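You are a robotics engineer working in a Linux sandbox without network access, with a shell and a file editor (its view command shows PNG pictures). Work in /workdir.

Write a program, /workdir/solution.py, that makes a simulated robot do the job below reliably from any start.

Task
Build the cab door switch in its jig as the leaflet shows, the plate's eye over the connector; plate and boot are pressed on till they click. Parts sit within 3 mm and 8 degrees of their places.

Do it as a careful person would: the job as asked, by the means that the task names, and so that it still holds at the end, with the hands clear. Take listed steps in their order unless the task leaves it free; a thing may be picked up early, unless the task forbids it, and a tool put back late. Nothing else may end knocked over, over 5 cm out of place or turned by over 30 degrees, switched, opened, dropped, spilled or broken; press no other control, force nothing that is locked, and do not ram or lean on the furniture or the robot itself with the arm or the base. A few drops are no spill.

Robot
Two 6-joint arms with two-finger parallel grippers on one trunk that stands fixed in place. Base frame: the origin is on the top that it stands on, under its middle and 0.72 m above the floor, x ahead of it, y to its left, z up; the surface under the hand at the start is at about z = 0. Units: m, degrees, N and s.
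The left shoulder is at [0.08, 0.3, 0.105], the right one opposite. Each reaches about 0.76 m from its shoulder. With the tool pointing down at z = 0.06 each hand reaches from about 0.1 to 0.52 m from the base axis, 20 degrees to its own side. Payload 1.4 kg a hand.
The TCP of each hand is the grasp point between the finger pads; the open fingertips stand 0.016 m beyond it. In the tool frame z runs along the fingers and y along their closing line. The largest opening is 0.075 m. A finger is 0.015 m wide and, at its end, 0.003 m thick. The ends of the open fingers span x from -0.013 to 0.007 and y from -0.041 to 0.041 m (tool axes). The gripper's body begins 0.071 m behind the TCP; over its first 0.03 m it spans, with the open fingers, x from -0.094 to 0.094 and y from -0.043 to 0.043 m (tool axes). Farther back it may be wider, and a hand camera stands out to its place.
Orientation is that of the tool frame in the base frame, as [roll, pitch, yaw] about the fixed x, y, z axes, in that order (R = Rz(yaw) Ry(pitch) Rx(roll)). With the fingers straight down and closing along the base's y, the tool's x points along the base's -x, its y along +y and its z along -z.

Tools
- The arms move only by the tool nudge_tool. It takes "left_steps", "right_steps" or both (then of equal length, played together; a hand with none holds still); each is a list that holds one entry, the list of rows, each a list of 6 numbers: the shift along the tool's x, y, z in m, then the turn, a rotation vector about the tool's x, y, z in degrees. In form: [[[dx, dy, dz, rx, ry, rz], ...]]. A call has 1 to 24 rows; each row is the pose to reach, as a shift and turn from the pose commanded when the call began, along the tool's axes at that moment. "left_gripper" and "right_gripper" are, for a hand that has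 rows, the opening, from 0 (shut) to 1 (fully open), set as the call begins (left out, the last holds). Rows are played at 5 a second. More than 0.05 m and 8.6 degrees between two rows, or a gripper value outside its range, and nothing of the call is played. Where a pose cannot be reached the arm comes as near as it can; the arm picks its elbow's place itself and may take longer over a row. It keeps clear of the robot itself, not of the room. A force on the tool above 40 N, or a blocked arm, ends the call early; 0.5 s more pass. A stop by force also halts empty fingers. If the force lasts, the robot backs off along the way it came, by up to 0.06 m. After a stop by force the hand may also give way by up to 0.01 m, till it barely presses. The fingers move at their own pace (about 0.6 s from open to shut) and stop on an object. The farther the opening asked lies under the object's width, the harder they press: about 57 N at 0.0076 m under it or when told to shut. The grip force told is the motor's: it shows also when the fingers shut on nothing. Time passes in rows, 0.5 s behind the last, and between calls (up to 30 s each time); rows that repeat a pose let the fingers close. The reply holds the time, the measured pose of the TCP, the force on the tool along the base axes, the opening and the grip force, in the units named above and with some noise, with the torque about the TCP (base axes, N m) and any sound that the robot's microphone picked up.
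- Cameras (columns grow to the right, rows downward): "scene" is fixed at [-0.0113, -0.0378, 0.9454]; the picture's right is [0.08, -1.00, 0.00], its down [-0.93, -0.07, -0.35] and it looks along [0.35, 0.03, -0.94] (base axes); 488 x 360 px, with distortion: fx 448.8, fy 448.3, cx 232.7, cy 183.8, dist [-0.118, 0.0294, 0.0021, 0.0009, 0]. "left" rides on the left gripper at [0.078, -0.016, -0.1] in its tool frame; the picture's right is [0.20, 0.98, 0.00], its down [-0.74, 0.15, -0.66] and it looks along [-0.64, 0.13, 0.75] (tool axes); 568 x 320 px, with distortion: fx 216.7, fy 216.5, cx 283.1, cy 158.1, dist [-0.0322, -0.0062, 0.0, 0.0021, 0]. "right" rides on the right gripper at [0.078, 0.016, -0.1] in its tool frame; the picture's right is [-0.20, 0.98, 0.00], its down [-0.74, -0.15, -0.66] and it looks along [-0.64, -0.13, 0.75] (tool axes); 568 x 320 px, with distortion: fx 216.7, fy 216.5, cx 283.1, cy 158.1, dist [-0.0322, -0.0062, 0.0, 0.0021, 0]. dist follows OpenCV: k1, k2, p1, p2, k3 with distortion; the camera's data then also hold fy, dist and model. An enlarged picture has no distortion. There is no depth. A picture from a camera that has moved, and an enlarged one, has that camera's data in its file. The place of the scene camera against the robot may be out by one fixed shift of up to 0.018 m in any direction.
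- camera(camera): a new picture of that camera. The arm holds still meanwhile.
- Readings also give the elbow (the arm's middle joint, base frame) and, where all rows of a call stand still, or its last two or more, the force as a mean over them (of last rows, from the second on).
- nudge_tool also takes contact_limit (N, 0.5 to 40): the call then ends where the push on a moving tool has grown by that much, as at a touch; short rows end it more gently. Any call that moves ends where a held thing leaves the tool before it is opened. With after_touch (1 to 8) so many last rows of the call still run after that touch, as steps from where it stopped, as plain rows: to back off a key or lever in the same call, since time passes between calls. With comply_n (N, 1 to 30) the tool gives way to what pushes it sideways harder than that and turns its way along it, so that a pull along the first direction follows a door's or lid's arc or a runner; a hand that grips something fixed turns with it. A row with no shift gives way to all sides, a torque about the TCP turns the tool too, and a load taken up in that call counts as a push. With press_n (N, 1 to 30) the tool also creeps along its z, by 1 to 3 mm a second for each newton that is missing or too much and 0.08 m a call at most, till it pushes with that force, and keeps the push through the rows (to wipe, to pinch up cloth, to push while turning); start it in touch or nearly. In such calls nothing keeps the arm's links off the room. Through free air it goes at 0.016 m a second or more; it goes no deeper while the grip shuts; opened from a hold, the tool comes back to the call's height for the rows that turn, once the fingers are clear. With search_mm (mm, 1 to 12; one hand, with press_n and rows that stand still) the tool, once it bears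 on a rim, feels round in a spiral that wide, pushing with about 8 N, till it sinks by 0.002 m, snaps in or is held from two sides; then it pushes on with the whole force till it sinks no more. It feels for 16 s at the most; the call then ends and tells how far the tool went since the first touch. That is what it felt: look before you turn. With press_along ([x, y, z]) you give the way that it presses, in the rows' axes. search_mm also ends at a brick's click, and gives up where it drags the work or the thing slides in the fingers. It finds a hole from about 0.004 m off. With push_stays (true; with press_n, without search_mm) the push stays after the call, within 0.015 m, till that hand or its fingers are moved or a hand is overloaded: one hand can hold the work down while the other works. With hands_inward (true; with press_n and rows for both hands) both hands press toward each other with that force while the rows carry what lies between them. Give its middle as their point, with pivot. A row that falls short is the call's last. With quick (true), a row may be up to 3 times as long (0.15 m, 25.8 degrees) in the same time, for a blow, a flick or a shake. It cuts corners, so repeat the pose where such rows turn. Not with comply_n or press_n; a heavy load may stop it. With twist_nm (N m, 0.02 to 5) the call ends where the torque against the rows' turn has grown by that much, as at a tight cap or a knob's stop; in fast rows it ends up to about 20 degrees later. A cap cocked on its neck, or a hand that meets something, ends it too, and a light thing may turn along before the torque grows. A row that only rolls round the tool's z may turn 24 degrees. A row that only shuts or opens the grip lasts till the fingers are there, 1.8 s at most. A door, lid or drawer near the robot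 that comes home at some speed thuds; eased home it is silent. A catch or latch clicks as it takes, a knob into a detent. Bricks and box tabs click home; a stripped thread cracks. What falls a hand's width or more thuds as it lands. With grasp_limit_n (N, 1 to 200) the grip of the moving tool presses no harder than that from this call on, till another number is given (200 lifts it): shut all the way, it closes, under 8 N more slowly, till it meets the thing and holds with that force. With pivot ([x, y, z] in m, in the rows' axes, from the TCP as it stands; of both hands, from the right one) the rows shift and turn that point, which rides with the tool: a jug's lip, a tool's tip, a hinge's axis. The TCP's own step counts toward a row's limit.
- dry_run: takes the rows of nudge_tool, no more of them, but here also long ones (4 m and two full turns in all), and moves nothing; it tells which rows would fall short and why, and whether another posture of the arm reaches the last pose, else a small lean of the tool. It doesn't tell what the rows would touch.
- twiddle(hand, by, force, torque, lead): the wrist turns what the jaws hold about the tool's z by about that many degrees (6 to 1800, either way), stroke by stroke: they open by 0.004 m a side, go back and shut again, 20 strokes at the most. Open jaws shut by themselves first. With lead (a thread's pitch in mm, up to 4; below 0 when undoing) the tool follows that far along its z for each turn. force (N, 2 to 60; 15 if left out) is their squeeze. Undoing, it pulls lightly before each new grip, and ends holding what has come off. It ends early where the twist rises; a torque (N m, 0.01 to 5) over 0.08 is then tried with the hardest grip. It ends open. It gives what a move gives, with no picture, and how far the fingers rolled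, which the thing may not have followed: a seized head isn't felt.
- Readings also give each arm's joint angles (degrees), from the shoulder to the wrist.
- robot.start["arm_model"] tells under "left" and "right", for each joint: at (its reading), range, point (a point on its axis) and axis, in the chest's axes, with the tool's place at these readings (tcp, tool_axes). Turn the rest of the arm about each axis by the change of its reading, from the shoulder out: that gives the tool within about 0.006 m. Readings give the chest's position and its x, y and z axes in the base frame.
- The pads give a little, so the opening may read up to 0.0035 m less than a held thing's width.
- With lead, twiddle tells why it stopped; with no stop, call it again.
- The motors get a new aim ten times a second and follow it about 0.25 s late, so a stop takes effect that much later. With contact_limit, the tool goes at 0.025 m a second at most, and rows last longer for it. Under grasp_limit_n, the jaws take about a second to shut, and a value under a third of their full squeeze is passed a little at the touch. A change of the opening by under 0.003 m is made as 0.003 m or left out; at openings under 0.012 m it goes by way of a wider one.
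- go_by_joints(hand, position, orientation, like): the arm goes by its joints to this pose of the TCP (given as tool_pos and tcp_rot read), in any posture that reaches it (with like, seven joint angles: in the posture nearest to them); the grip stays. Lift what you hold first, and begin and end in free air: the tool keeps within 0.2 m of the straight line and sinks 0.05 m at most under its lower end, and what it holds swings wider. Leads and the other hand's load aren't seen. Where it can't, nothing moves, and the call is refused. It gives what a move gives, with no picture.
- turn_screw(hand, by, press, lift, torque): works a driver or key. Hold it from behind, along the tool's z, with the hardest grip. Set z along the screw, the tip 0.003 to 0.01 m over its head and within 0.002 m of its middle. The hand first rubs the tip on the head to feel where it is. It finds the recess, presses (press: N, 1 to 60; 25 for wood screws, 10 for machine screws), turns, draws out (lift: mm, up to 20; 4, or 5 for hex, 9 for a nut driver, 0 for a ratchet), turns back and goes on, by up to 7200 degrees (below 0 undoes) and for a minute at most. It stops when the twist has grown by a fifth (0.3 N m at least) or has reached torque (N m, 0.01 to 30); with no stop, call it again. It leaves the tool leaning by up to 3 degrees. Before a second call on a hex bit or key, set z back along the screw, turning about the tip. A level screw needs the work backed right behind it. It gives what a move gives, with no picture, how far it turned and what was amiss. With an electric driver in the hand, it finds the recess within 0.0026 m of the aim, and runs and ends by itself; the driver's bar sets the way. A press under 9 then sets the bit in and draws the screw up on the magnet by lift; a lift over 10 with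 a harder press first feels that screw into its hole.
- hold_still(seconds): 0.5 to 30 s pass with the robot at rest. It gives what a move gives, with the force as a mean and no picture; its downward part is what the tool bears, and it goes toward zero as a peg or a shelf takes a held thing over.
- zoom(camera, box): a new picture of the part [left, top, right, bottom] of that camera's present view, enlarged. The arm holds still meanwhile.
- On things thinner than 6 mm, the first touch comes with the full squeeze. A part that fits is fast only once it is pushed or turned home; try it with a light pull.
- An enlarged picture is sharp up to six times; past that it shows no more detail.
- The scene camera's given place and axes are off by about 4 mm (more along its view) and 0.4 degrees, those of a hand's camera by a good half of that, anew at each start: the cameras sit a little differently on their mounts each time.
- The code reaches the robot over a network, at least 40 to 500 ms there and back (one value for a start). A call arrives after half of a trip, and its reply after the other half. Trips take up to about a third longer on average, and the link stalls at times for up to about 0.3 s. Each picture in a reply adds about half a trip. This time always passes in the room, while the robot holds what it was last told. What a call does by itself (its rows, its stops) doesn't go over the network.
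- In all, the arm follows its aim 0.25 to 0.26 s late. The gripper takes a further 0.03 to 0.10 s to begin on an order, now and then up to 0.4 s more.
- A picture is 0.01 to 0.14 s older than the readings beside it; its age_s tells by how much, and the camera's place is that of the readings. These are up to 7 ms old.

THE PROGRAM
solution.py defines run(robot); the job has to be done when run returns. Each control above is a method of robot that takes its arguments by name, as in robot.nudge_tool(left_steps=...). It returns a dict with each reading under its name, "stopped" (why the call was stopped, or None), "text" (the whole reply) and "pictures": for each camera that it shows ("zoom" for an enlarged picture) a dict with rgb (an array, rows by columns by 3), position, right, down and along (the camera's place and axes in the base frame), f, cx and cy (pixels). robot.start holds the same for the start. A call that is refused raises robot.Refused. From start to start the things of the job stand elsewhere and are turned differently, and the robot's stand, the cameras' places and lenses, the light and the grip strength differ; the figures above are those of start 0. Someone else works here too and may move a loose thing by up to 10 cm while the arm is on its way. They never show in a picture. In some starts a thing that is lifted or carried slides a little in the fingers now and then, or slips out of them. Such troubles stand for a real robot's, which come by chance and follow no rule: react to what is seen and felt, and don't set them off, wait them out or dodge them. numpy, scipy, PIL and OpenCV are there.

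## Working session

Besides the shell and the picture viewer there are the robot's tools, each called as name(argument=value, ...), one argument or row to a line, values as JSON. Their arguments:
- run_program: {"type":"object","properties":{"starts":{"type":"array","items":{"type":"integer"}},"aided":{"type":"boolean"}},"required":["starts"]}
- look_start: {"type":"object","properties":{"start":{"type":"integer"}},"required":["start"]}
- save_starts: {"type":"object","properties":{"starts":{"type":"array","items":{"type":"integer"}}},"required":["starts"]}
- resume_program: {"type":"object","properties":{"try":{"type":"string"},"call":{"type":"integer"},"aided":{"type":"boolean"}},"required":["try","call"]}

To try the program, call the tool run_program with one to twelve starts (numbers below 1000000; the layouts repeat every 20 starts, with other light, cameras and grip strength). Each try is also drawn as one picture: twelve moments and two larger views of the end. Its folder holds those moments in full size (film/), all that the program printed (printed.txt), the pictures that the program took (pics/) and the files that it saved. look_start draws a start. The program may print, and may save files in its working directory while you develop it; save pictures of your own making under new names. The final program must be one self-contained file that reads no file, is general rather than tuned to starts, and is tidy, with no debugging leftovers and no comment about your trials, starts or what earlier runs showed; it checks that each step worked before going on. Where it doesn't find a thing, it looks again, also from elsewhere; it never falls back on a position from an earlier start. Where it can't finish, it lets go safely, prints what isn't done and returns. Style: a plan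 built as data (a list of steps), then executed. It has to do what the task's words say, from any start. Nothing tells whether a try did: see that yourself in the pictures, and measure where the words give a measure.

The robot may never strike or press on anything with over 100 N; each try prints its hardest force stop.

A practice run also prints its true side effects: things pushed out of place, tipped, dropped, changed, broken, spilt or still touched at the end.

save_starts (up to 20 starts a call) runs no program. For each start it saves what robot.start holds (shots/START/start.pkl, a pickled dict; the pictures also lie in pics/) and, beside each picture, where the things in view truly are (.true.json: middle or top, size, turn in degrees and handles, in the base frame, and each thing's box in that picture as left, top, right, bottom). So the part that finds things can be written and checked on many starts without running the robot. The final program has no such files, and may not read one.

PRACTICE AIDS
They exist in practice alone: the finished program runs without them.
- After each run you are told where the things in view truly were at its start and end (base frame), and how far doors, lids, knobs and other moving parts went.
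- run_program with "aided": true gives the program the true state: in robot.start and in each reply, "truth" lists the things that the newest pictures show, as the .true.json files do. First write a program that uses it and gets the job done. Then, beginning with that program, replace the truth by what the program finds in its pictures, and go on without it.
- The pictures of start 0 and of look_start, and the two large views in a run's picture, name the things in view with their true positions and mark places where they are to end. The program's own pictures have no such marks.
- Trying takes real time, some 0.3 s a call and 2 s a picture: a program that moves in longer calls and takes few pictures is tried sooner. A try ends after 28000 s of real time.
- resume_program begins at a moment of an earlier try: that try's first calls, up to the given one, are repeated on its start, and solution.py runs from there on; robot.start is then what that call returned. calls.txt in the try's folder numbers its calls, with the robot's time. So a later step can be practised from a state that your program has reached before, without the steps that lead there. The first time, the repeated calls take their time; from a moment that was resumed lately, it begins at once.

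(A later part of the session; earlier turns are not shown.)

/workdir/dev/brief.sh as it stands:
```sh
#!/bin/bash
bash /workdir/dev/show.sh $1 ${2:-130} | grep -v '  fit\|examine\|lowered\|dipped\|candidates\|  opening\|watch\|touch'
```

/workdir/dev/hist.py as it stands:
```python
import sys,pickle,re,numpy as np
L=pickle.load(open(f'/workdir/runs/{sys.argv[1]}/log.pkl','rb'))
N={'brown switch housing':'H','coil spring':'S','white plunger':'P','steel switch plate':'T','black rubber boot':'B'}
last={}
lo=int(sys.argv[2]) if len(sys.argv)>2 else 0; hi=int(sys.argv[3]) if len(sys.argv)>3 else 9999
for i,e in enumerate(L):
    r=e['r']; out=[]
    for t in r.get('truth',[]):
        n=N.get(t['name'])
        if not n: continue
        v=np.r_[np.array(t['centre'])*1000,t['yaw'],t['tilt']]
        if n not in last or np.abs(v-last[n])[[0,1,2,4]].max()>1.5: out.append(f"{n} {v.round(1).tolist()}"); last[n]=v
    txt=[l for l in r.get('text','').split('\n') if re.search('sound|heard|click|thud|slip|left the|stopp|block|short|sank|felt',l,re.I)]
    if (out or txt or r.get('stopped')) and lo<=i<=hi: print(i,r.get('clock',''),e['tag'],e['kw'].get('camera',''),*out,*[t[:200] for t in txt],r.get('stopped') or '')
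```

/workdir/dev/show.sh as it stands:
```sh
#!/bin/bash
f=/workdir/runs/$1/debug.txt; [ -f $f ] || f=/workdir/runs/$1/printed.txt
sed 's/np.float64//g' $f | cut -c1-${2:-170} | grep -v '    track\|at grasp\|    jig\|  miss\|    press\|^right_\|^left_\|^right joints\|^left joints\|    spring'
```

```bash
cd /workdir && for s in 212 216; do python dev/hist.py 030_start$s | grep " T \[" | tail -3 | cut -c1-110; bash dev/show.sh 030_start$s 120 | sed -n '/INJECTED drop of plate/,$p' | grep -v "candidates" | uniq | head -9; done; echo 217; python dev/hist.py 030_start217 | grep " P \[" | tail -3 | cut -c1-110;  bash dev/show.sh 030_start217 120 | sed -n '/INJECTED drop of plunger/,$p' | grep -v "plunger \[\]"| uniq | head -22
```

```text
306 589.9 nudge_tool  T [287.0, -6.0, 39.0, 17.0, 17.0] 
308 593.0 nudge_tool  T [262.0, -8.0, 74.0, -36.0, 14.0] 
309 594.4 nudge_tool  T [245.0, 4.0, 27.0, -39.0, 54.0] 
  INJECTED drop of plate [236.  11.  90.]
  the plate has slipped out of the fingers
  watch 0.68 [ 201. -180.  156.] 40
  fit plate 0.22 549 [(0.05), (0.09)] [ 0.   1.5 -4.5 -0.7 -0.2 -0.3]
  watch 0.68 [ 201. -180.  156.] 40
  fit plate 0.23 555 [(0.06), (0.1)] [ 0.2  1.3 -5.2 -1.3  0.5 -1.3]
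sits plate None False
  the plate is nowhere to be seen
  watch 0.66 [135. 144. 140.] 40
195 289.6 nudge_tool  T [363.0, 183.0, 40.0, -130.0, 11.0] 
197 291.4 nudge_tool  T [347.0, 108.0, 57.0, -116.0, 9.0] 
198 292.6 nudge_tool  T [339.0, 103.0, 18.0, -128.0, 38.0] 
  INJECTED drop of plate [346.  75.  75.]
  the plate has slipped out of the fingers
  the plate is nowhere to be seen
Not done: put the plate on, its eye over the connector; press the plate till it clicks; put the boot on; press the boot 
217
205 369.4 nudge_tool  P [330.0, -76.0, 50.0, 20.0, 0.0] 
207 371.4 nudge_tool  P [326.0, -23.0, 63.0, 26.0, 0.0] 
208 372.7 nudge_tool  P [326.0, -22.0, 16.0, 26.0, 1.0] 
  INJECTED drop of plunger [320.  33.  64.]
  the plunger has slipped out of the fingers
  watch 0.63 [278. 219. 141.] 40
  fit plunger 0.2 183 [(0.0), (0.0)] [-0.1 -0.1  2.4 -1.6 -1.8  0. ]
  watch 0.63 [278. 219. 141.] 40
  fit plunger 0.2 182 [(0.0), (0.0)] [-0.1 -0.1  2.4 -1.9 -2.2  0. ]
sits plunger None False
  candidates plunger [(0.7, [326.0, -23.0, -0.0], 1)]
  the plunger is not where it was seen
  candidates plunger [(0.63, [327.0, -22.0, -1.0], 1)]
  the plunger is not where it was seen
  candidates plunger [(0.45, [326.0, -22.0, -1.0], 1), (0.01, [320.0, -30.0, 10.0], 97)]
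  candidates plunger [(0.4, [327.0, -24.0, -0.0], 1), (0.0, [356.0, -60.0, 9.0], 97)]
  candidates plunger [(0.29, [240.0, 192.0, 2.0], 1)]
  candidates plunger [(0.3, [279.0, 313.0, 1.0], 2)]
  candidates plunger [(0.48, [326.0, -22.0, -1.0], 1), (0.3, [279.0, 313.0, 1.0], 2)]
  the plunger is not where it was seen
  candidates plunger [(0.21, [327.0, -21.0, -1.0], 1), (-0.23, [319.0, -31.0, 17.0], 97)]
  candidates plunger [(0.16, [326.0, -24.0, 0.0], 2), (0.0, [356.0, -60.0, 9.0], 97)]
  candidates plunger [(0.28, [240.0, 191.0, 2.0], 1)]
  candidates plunger [(0.31, [278.0, 313.0, 1.0], 2)]
  candidates plunger [(0.31, [278.0, 313.0, 1.0], 2), (0.29, [240.0, 191.0, 2.0], 1)]
```

```bash
cd /workdir && bash dev/brief.sh 030_start218 150 | grep -v "^put\|leaflet\|^sits" | uniq | sed -n 4,40p
```

```text
grasp housing left 0.16 [146. -22.  42.] tilt 1 head -52
grasp spring left 0.02 [256. 260.  29.] tilt 0 head -15
  INJECTED drop of spring [265.  95.  72.]
  the spring has slipped out of the fingers
grasp spring right 1.93 [257. 131.  20.] tilt 40 head 90
  the spring is no longer under the hand
grasp spring left 1.49 [258. 159.  17.] tilt 33 head -90
   !! left stopped in row 2 (left hand): the arm was blocked (forearm on something outside); the commanded pose is now the measured one 
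  the spring could not be lined up
set down spring 6.79 [159. 139.   7.] 177 90 from 90 pitch 11
grasp spring left 0.43 [171. 171.  17.] tilt 22 head 63
  the spring has moved too far in the fingers
set down spring 6.82 [171. 161.   7.] -120 90 from 90 pitch 21
grasp spring left 0.38 [160. 138.  17.] tilt 22 head -116
  the spring has moved too far in the fingers
set down spring 6.86 [171. 161.   7.] -120 90 from 87 pitch 21
grasp spring left 0.44 [168. 163.  19.] tilt 22 head 63
   !! left stopped in row 1 (left hand): the force on the tool passed its limit at 40 N (the readings are from after the stop); the commanded pose is 
  the fingers did not close squarely on the spring
grasp spring left 1.22 [150. 140.  16.] tilt 29 head -118
  the fingers do not get round the spring
grasp spring left 1.06 [163. 165.  16.] tilt 33 head -116
grasp plunger left 0.11 [307. -39.  39.] tilt 0 head -60
grasp plate left 0.9 [214.  67.  22.] tilt 0 head -158
press the plate till it clicks 874.2 896.9
grasp boot right 0.55 [ 267. -119.   19.] tilt 12 head 30
  INJECTED drop of boot [271.  -6.  74.]
  the boot has slipped out of the fingers
grasp boot left 0.11 [269. -66.  22.] tilt 0 head -60
press the boot till it clicks 995.8 1007.3
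take the hands away 995.8 1024.9
The switch is built.
```

```bash
cd /workdir; ls; wc -l src/*.py; cat dev/mk.sh; cat dev/inject.py dev/drop_a.py; ls runs | tail -20
```

```text
__pycache__
dev
pics
runs
shots
solution.py
src
start0
tmp
    99 src/a_geometry.py
   107 src/b_shapes.py
   232 src/c_fit.py
   207 src/d_parts.py
   315 src/e_arm.py
   198 src/f_find.py
   320 src/g_bench.py
   545 src/h_job.py
    52 src/i_plan.py
  2075 total
#!/bin/bash
# mk.sh [extra files]: dev build with recorder
cd /workdir; cat src/[a-y]_*.py "$@" dev/rec.py > solution.py; python3 -m py_compile solution.py && wc -l solution.py

# development only: lets parts go on the way to the jig
_rng=[None]; _dropped=set(); _armed={}
_play0=Arm.play
def _play(self,aims,opening=None,**options):
    if _armed.get('arm') is self and self.part is not None and len(aims)>3:
        k=int(_armed['share']*(len(aims)-4)); _armed.clear()
        if k: _play0(self,aims[:k],opening,**options)
        _play0(self,aims[k:k+3],self.span+0.012)
        print('  INJECTED drop of',self.part.name,(self.carried[:3,3]/MM).round())
        _play0(self,[self.aim],0.0)
        self.lose_hold()
    return _play0(self,aims,opening,**options)
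Arm.play=_play
_put_in0=Job.put_in
def _put_in(self,arm):
    if _rng[0] is None: _rng[0]=np.random.default_rng(int(arm.lens['rgb'].sum())%100003)
    if arm.part.name not in _dropped and _rng[0].random()<DROP_CHANCE.get(arm.part.name,0):
        _armed.update(arm=arm,share=_rng[0].uniform(*DROP_SHARE))
    _dropped.add(arm.part.name)
    return _put_in0(self,arm)
Job.put_in=_put_in
DROP_CHANCE=dict(housing=0.6,spring=0.6,plunger=0.7,plate=0.6,boot=0.8); DROP_SHARE=(0.0,0.8)
029_start200
029_start201
029_start202
029_start203
029_start204
029_start205
029_start206
029_start208
029_start209
029_start210
029_start247
029_start267
030_start211
030_start212
030_start213
030_start214
030_start215
030_start216
030_start217
030_start218
```

```bash
cd /workdir; cat src/a_geometry.py src/b_shapes.py src/c_fit.py
```

```text
import copy
import heapq
import itertools
from dataclasses import dataclass, field, replace
from functools import cached_property, lru_cache
from operator import itemgetter

import cv2
import numpy as np
from scipy.ndimage import maximum_filter1d
from scipy.optimize import least_squares
from scipy.spatial import ConvexHull
from scipy.spatial.distance import cdist
from scipy.spatial.transform import Rotation

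MM = 1e-3
DEG = np.pi / 180
STEP = np.repeat([MM, DEG], 3)
X, Y, Z = np.eye(3)
first = itemgetter(0)


# ---------------------------------------------------------------- poses (4 x 4 matrices)

def unit(v):
    return v / np.maximum(np.linalg.norm(v, axis=-1, keepdims=True), 1e-12)


def turn(vector):
    return cv2.Rodrigues(np.asarray(vector, float))[0]


def turn_vector(R):
    return Rotation.from_matrix(R).as_rotvec()


def turn_onto(a, b):
    """The smallest rotation that takes direction a to direction b."""
    axis = np.cross(a, b)
    if np.linalg.norm(axis) < 1e-9:
        axis = np.cross(a, [0.48, 0.6, 0.64])
    return turn(unit(axis) * angle(a, b))


def angle(a, b):
    return np.arctan2(np.linalg.norm(np.cross(a, b)), np.dot(a, b))


def bearing(v):
    return np.arctan2(v[1], v[0])


def wrap(a):
    return (a + np.pi) % (2 * np.pi) - np.pi


def pose(position=(0, 0, 0), R=np.eye(3)):
    T = np.eye(4)
    T[:3, :3], T[:3, 3] = R, position
    return T


def inv(T):
    return pose(-T[:3, :3].T @ T[:3, 3], T[:3, :3].T)


def apply(T, points):
    return np.asarray(points, float) @ T[:3, :3].T + T[:3, 3]


def shifted(T, shift):
    return pose(T[:3, 3] + shift, T[:3, :3])


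def moved(T, step):
    """T shifted by step[:3] and turned about its own origin by step[3:], in the outer axes."""
    return pose(T[:3, 3] + step[:3], turn(step[3:]) @ T[:3, :3])


def difference(A, B):
    """The step with moved(B, step) == A."""
    return np.r_[A[:3, 3] - B[:3, 3], turn_vector(A[:3, :3] @ B[:3, :3].T)]


def with_spin(T, like):
    """T turned about its own z axis so that it faces as nearly as may be as the other pose does."""
    return pose(T[:3, 3], turn_onto(like[:3, 2], T[:3, 2]) @ like[:3, :3])


def axes_along(z, y):
    """The rotation with this z axis whose y axis is as near as may be to y."""
    x = unit(np.cross(y, z))
    return np.c_[x, np.cross(unit(z), x), unit(z)]


def hand_axes(heading, pitch=0.0, roll=0.0):
    """Fingers down, camera looking towards heading; pitch swings the fingertips that way."""
    return turn(heading * Z) @ turn(-pitch * Y) @ turn(roll * X) @ np.diag([-1.0, 1, -1])


# ---------------------------------------------------------------- shapes

class Shape:
    """The edges, round outlines, convex pieces and some inner points of a thing. Built in mm, kept in m.

    An edge point shows where its two faces look to different sides of the line of sight; a sharp
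    edge is given two opposite faces, so that it always shows. The first marks edge points are
    those that tell the thing from others with a like outline.
    """

    def __init__(self, spacing=1.5):
        self.spacing = spacing
        self.edges = np.zeros((0, 4, 3))
        self.round = np.zeros((0, 6))
        self.corners = np.zeros((0, 3))
        self.inner = np.zeros((0, 3))
        self.solids = []
        self.marks = 0

    @property
    def middle(self):
        return (self.corners.min(axis=0) + self.corners.max(axis=0)) / 2

    def shares(self, length):
        n = max(2, int(round(length / self.spacing)))
        return (np.arange(n)[:, None] + 0.5) / n

    def add(self, points, tangents, faces):
        self.edges = np.vstack([self.edges, np.stack(np.broadcast_arrays(points * MM, unit(tangents), *faces), 1)])

    def line(self, *corners, faces=(Z, -Z)):
        for a, b in zip(np.array(corners, float), np.array(corners[1:], float)):
            self.add(a + self.shares(np.linalg.norm(b - a)) * (b - a), b - a, faces)

    def loop(self, outline, z):
        self.line(*[(x, y, z) for x, y in list(outline) + [outline[0]]])

    def ring(self, radius, z, x=0.0, y=0.0, arc=(0, 360), slopes=((0, 1), (0, -1))):
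        a = (arc[0] + (arc[1] - arc[0]) * self.shares(radius * (arc[1] - arc[0]) * DEG)) * DEG
        out = np.cos(a) * X + np.sin(a) * Y
        self.add([x, y, z] + radius * out, np.cross(Z, out), [nr * out + nz * Z for nr, nz in slopes])

    def solid(self, corners):
        corners = np.array(corners, float) * MM
        hull = ConvexHull(corners)
        self.solids.append(np.unique(hull.equations.round(7), axis=0))
        self.corners = np.vstack([self.corners, corners])
        spots = np.random.default_rng(0).uniform(hull.min_bound, hull.max_bound, (min(int(hull.area * 1e5), 200), 3))
        self.inner = np.vstack([self.inner, spots[(spots @ hull.equations[:, :3].T + hull.equations[:, 3]).max(axis=1) < -0.5 * MM]])

    def block(self, xs, ys, zs, edges=True):
        self.solid(list(itertools.product(xs, ys, zs)))
        if edges:
            outline = rectangle(xs, ys)
            for z in zs:
                self.loop(outline, z)
            for x, y in outline:
                self.line((x, y, zs[0]), (x, y, zs[1]))

    def post(self, profile, x=0.0, y=0.0):
        a = np.arange(16) * np.pi / 8
        self.solid([(x + r * np.cos(b), y + r * np.sin(b), z) for r, z in profile for b in a])

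    def lathe(self, profile, x=0.0, y=0.0):
        """A convex body of revolution about an upright axis; profile is (radius, z) from the bottom up."""
        self.post(profile, x, y)
        profile = np.array(profile, float)
        sides = np.diff(profile, axis=0)
        slopes = np.vstack([(0, -1), unit(sides[:, ::-1] * [1, -1]), (0, 1)])
        for k, (radius, z) in enumerate(profile):
            self.ring(radius, z, x, y, slopes=slopes[k:k + 2])
        for start, side, slope in zip(profile, sides, slopes[1:]):
            along = start + self.shares(np.linalg.norm(side)) * side
            self.round = np.vstack([self.round, np.c_[along * MM, np.tile([x * MM, y * MM, *slope], (len(along), 1))]])

    def outline(self, eye):
        """Edge points and their directions as seen from eye, and which of them show."""
        r, z, x, y, nr, nz = np.repeat(self.round, 2, axis=0).T
        cos = (r * nr - nz * (eye[2] - z)) / np.maximum(nr * np.hypot(eye[0] - x, eye[1] - y), 1e-9)
        a = np.arctan2(eye[1] - y, eye[0] - x) + np.arccos(np.clip(cos, -1, 1)) * np.tile([1, -1], len(self.round))
        rim = np.c_[x + r * np.cos(a), y + r * np.sin(a), z]
        along = unit(np.cross(np.c_[nr * np.cos(a), nr * np.sin(a), nz], rim - eye))
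        points, tangents, face, other_face = self.edges.transpose(1, 0, 2)
        shows = (face * (eye - points)).sum(axis=1) * (other_face * (eye - points)).sum(axis=1) <= 0
        return np.vstack([points, rim]), np.vstack([tangents, along]), np.r_[shows, np.abs(cos) < 1]

    def hides(self, eye, points, grow=-0.15 * MM):
        """Which points lie behind or inside the shape, grown by the given margin."""
        hidden, rays = np.zeros(len(points), bool), (points - eye).T
        for planes in self.solids:
            gap = (planes[:, :3] @ eye + planes[:, 3] - grow)[:, None]
            rate = planes[:, :3] @ rays
            if ((gap > 0) & (gap + rate > 0)).all(axis=1).any():
                continue
            t = -gap / np.where(np.abs(rate) < 1e-12, 1e-12, rate)
            hidden |= np.where(rate < 0, t, 0).max(axis=0) < np.minimum(np.where(rate >= 0, t, 1).min(axis=0), 1)
        return hidden

    def gap_to(self, points):
        """A lower bound of each point's distance from the shape; negative inside."""
        return np.min([(p[:, :3] @ points.T + p[:, 3:]).max(axis=0) for p in self.solids], axis=0)


def rectangle(xs, ys):
    return [(xs[0], ys[0]), (xs[1], ys[0]), (xs[1], ys[1]), (xs[0], ys[1])]


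# ---------------------------------------------------------------- pictures and edge fitting

BORDER = 80


def pick_pixels(image, pixels):
    if np.size(pixels) == 0:
        return np.zeros((0, image.shape[2]))
    flat = np.asarray(pixels, np.float32).reshape(len(pixels), -1, 2)
    values = cv2.remap(image, flat, None, cv2.INTER_LINEAR, borderMode=cv2.BORDER_REPLICATE)
    return values.reshape(np.shape(pixels)[:-1] + image.shape[2:])


class View:
    """A picture with its camera's pose (x right, y down, z along the view)."""

    def __init__(self, picture, camera):
        self.picture = picture
        self.rgb = np.ascontiguousarray(picture["rgb"][:, :, :3])
        self.f, self.centre = picture["f"], np.array([picture["cx"], picture["cy"]])
        self.size = np.array(self.rgb.shape[1::-1])
        self.camera = camera
        self.blockers = []
        self.tone = np.log(self.rgb.astype(np.float32) + 20)
        self.blurs, self.maps, self.fills = {}, {}, {}

    @property
    def eye(self):
        return self.camera[:3, 3]

    def project(self, points):
        p = (np.asarray(points) - self.eye) @ self.camera[:3, :3]
        return self.centre + self.f * p[..., :2] / np.maximum(p[..., 2:], 1e-3)

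    def rays(self, pixels):
        p = (np.atleast_2d(pixels) - self.centre) / self.f
        return unit(np.c_[p, np.ones(len(p))] @ self.camera[:3, :3].T)

    def on_level(self, pixels, z):
        """Where the pixels' rays meet the level plane at height z."""
        rays = self.rays(pixels)
        return self.eye + rays * (z - self.eye[2]) / np.minimum(rays[:, 2:], -1e-3)

    def inside(self, pixels, margin=3):
        return np.all((pixels > margin) & (pixels < self.size - 1 - margin), axis=-1)

    def open_to(self, points, anywhere=False):
        """Which points are in the picture (or anywhere) with nothing known in front of them."""
        seen = self.inside(self.project(points)) | anywhere
        for shape, T, grow in self.blockers:
            back = inv(T)
            seen[seen] = ~shape.hides(apply(back, self.eye), apply(back, points[seen]), grow)
        return seen

    def scale(self, point):
        """Pixels per metre at a point."""
        return self.f / max((point - self.eye) @ self.camera[:3, 2], 0.02)

    def blurred(self, blur):
        if blur not in self.blurs:
            self.blurs[blur] = cv2.GaussianBlur(self.tone, (0, 0), blur)
        return self.blurs[blur]

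    def sample(self, pixels, blur):
        return pick_pixels(self.blurred(blur), pixels)

    @cached_property
    def qualities(self):
        r, g, b = cv2.split(self.blurred(0.6))
        detail = cv2.GaussianBlur(np.abs(r - cv2.GaussianBlur(self.tone[:, :, 0], (0, 0), 1.4)), (0, 0), 1.5)
        return np.dstack([g, r - b, g - (r + b) / 2, detail])

    @cached_property
    def corners(self):
        return sum(cv2.cornerMinEigenVal(channel, 7) for channel in cv2.split(self.blurred(1)))

    def colours(self, pixels):
        """Brightness, redness, greenness and the strength of fine detail at the pixels."""
        return pick_pixels(self.qualities, pixels)

    def filled(self, point):
        """The view with the gaps of a wire coil near the point filled in, so that it shows as one body."""
        size = 2 * int(1.7 * MM * self.scale(point) + 1) + 1
        if size not in self.fills:
            disc = cv2.getStructuringElement(cv2.MORPH_ELLIPSE, (size, size))
            tone = cv2.GaussianBlur(self.tone[:, :, 0], (0, 0), 0.6)
            closed, opened = (cv2.morphologyEx(tone, way, disc) for way in (cv2.MORPH_CLOSE, cv2.MORPH_OPEN))
            wiry = cv2.morphologyEx(np.minimum(closed - opened, 0.4), cv2.MORPH_CLOSE, disc)
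            self.fills[size] = np.dstack([0.6 * closed, 1.5 * wiry, 0 * wiry]), {}, {}
        view = copy.copy(self)
        view.tone, view.blurs, view.maps = self.fills[size]
        return view

    def edge_maps(self, scale):
        """How clear (in per cent) an edge of each of eight directions is near each pixel, at about a pixel a mm."""
        shrink = 1 / max(1, round(scale * MM / 0.65) / 2)
        if shrink not in self.maps:
            tone = cv2.resize(self.tone, None, fx=shrink, fy=shrink, interpolation=cv2.INTER_AREA)
            tone = cv2.GaussianBlur(tone, (0, 0), 0.7)
            gx, gy = (cv2.Sobel(tone, -1, dx, 1 - dx, scale=0.25) for dx in (1, 0))
            a, b = (gx * gx - gy * gy).sum(axis=2), 2 * (gx * gy).sum(axis=2)
            size = np.hypot(a, b) ** 0.5
            strength = np.clip((size - 0.025) / 0.12, 0, 1) * (size / (cv2.dilate(size, np.ones((3, 3))) + 1e-6))
            maps = [cv2.dilate(strength * ((1 + np.cos(np.arctan2(b, a) - k * np.pi / 4)) / 2) ** 4, np.ones((3, 3)))
                    for k in range(8)]
            maps = (100 * np.array(maps) - 50 * np.roll(maps, 4, axis=0)).astype(np.int8)
            self.maps[shrink] = np.pad(maps, ((0, 0), (BORDER, BORDER), (BORDER, BORDER)))
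        return shrink, self.maps[shrink]

    def edges_of(self, shape, T, anywhere=False):
        """The shape's visible edge points: indices, places, pixels and normals in the picture."""
        eye = apply(inv(T), self.eye)
        points, tangents, seen = shape.outline(eye)
        seen[seen] = ~shape.hides(eye, points[seen])
        index = np.flatnonzero(seen)
        index = index[self.open_to(apply(T, points[index]), anywhere)]
        places = apply(T, points[index])
        pixels = self.project(places)
        along = unit(self.project(places + 1e-4 * tangents[index] @ T[:3, :3].T) - pixels)
        return index, places, pixels, along[:, ::-1] * [1, -1]

    def steps(self, pixels, normals, reach, keep=4):
        """Offsets and strengths of the clearest steps in tone along each normal."""
        blur = 0.8 if reach < 10 else 1.5
        offsets = np.arange(-np.ceil(reach) - 2, np.ceil(reach) + 3)
        along = normals[:, ::-1] * [1, -1]
        line = pixels[:, None] + offsets[:, None] * normals[:, None]
        lanes = [self.sample(line + k * blur * along[:, None], blur) for k in (-2, 0, 2)]
        tones = sum(lanes) / 3
        across = np.linalg.norm(tones[:, 2:] - tones[:, :-2], axis=2) * blur
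        sideways = np.linalg.norm(lanes[2] - lanes[0], axis=2)[:, 1:-1] / 2
        before, mid, after = across[:, :-2], across[:, 1:-1], across[:, 2:]
        peak = (mid > before) & (mid >= after) & (mid > 1.5 * sideways[:, 1:-1]) & (mid > 0.035)
        where = offsets[2:-2] + 0.5 * (before - after) / np.minimum(before - 2 * mid + after, -1e-9)
        strength = np.where(peak, mid, 0)
        best = np.argsort(-strength, axis=1)[:, :keep]
        return np.take_along_axis(where, best, 1), np.take_along_axis(strength, best, 1)


@dataclass
class Fit:
    pose: np.ndarray
    score: float = 0.0
    seen: int = 0
    information: np.ndarray = field(default_factory=lambda: np.zeros((6, 6)))
    marks: float = 1.0


def match(where, strength, offset, width):
    """For each edge point the likeliest step near its present offset, and a weight for it."""
    likely = np.minimum(strength / 0.25, 1) ** 0.7 * np.exp(-0.5 * ((where - offset[:, None]) / width) ** 2)
    best = likely.argmax(axis=1)[:, None]
    return np.take_along_axis(where, best, 1)[:, 0], np.take_along_axis(likely, best, 1)[:, 0]


def fit_shape(shape, views, guess, spread, reaches=(4, 2, 1, 0.6), prior=None):
    """Fits a shape's edges to the views.

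    spread says how far each of the six coordinates may stray from the prior (the guess if none
    is given), or is a 6 x 6 information matrix. reaches are the search widths in mm, round by
    round. The score is the share of edge points that found a step in the picture.
    """
    prior = guess if prior is None else prior
    hold = spread if np.ndim(spread) == 2 else np.diag(1 / np.square(spread))
    T, result = guess, Fit(guess)
    for reach in reaches:
        parts, marks = [], []
        for view in views:
            index, places, pixels, normals = view.edges_of(shape, T)
            if len(places) < 8:
                continue
            marks += list(index < shape.marks)
            scale = view.scale(T[:3, 3])
            p = (places - view.eye) @ view.camera[:3, :3]
            depth = -(normals * p[:, :2]).sum(axis=1) / p[:, 2]
            push = view.f / p[:, 2:] * np.c_[normals, depth] @ view.camera[:3, :3].T
            width = max(reach * MM * scale, 2.0)
            parts.append((np.c_[push, np.cross(places - T[:3, 3], push)], width, scale,
                          *view.steps(pixels, normals, width)))
        if not parts:
            return Fit(guess)
        step, off = np.zeros(6), difference(T, prior)
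        for narrow in (0.6, 0.45, 0.35):
            information, pull = np.zeros((6, 6)), np.zeros(6)
            for J, width, scale, where, strength in parts:
                target, weight = match(where, strength, J @ step, narrow * width)
                weight = weight / (3 * max(narrow * width, 0.2 * MM * scale)) ** 2
                information += J.T @ (J * weight[:, None])
                pull += J.T @ (weight * target)
            step = np.linalg.solve(information + hold, pull - hold @ off)
        T = moved(T, step)
        hits = np.concatenate([
            ((np.abs(where - (J @ step)[:, None]) < max(0.3 * MM * scale, 0.9)) & (strength > 0.05)).any(axis=1)
            for J, width, scale, where, strength in parts])
        result = Fit(T, float(hits.mean()), len(hits), information, (hits[marks].sum() + 2) / (sum(marks) + 2))
    return result


def slides(reach, axes=(X, Y)):
    """A grid of shifts along two axes."""
    steps = np.linspace(-reach, reach, 2 * int(reach / (0.8 * MM)) + 1)
    return np.stack(np.meshgrid(steps, steps), -1).reshape(-1, 2) @ np.array(axes)


def scan(shape, views, poses, shifts, keep=3):
    """Slides the shape's outline over the views from each pose; gives the best (score, pose) pairs."""
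    found, moves = [], {}
    for T in poses:
        middle, totals, count = apply(T, shape.middle), np.zeros(len(shifts)), 0
        for view in views:
            _, _, pixels, normals = view.edges_of(shape, T, anywhere=True)
            if len(pixels) < 12:
                continue
            shrink, maps = view.edge_maps(view.scale(middle))
            key = (id(view), *middle.round(3))
            if key not in moves:
                move = (view.project(middle + shifts) - view.project(middle)) * shrink
                moves[key] = np.clip(np.round(move), 1 - BORDER, BORDER - 1).astype(int).T
            across, down = moves[key]
            size = (np.ptp(down) + 1, np.ptp(across) + 1)
            windows = np.lib.stride_tricks.sliding_window_view(maps, size, axis=(1, 2))
            bins = np.round(np.arctan2(normals[:, 1], normals[:, 0]) / (np.pi / 8)).astype(int) % 8
            u, v = (np.round((pixels + 0.5) * shrink - 0.5).astype(int) + BORDER + [across.min(), down.min()]).T
            near = (u >= 0) & (u < windows.shape[2]) & (v >= 0) & (v < windows.shape[1])
            total = windows[bins[near], v[near], u[near]].sum(axis=0, dtype=np.int32)
            total = cv2.GaussianBlur(total.astype(np.float32) / 100, (0, 0), 0.8)
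            totals += total[down - down.min(), across - across.min()]
            count += len(pixels)
        if count:
            found.append((totals.max() / count, shifted(T, shifts[totals.argmax()])))
    return sorted(found, key=lambda item: -item[0])[:keep]
```

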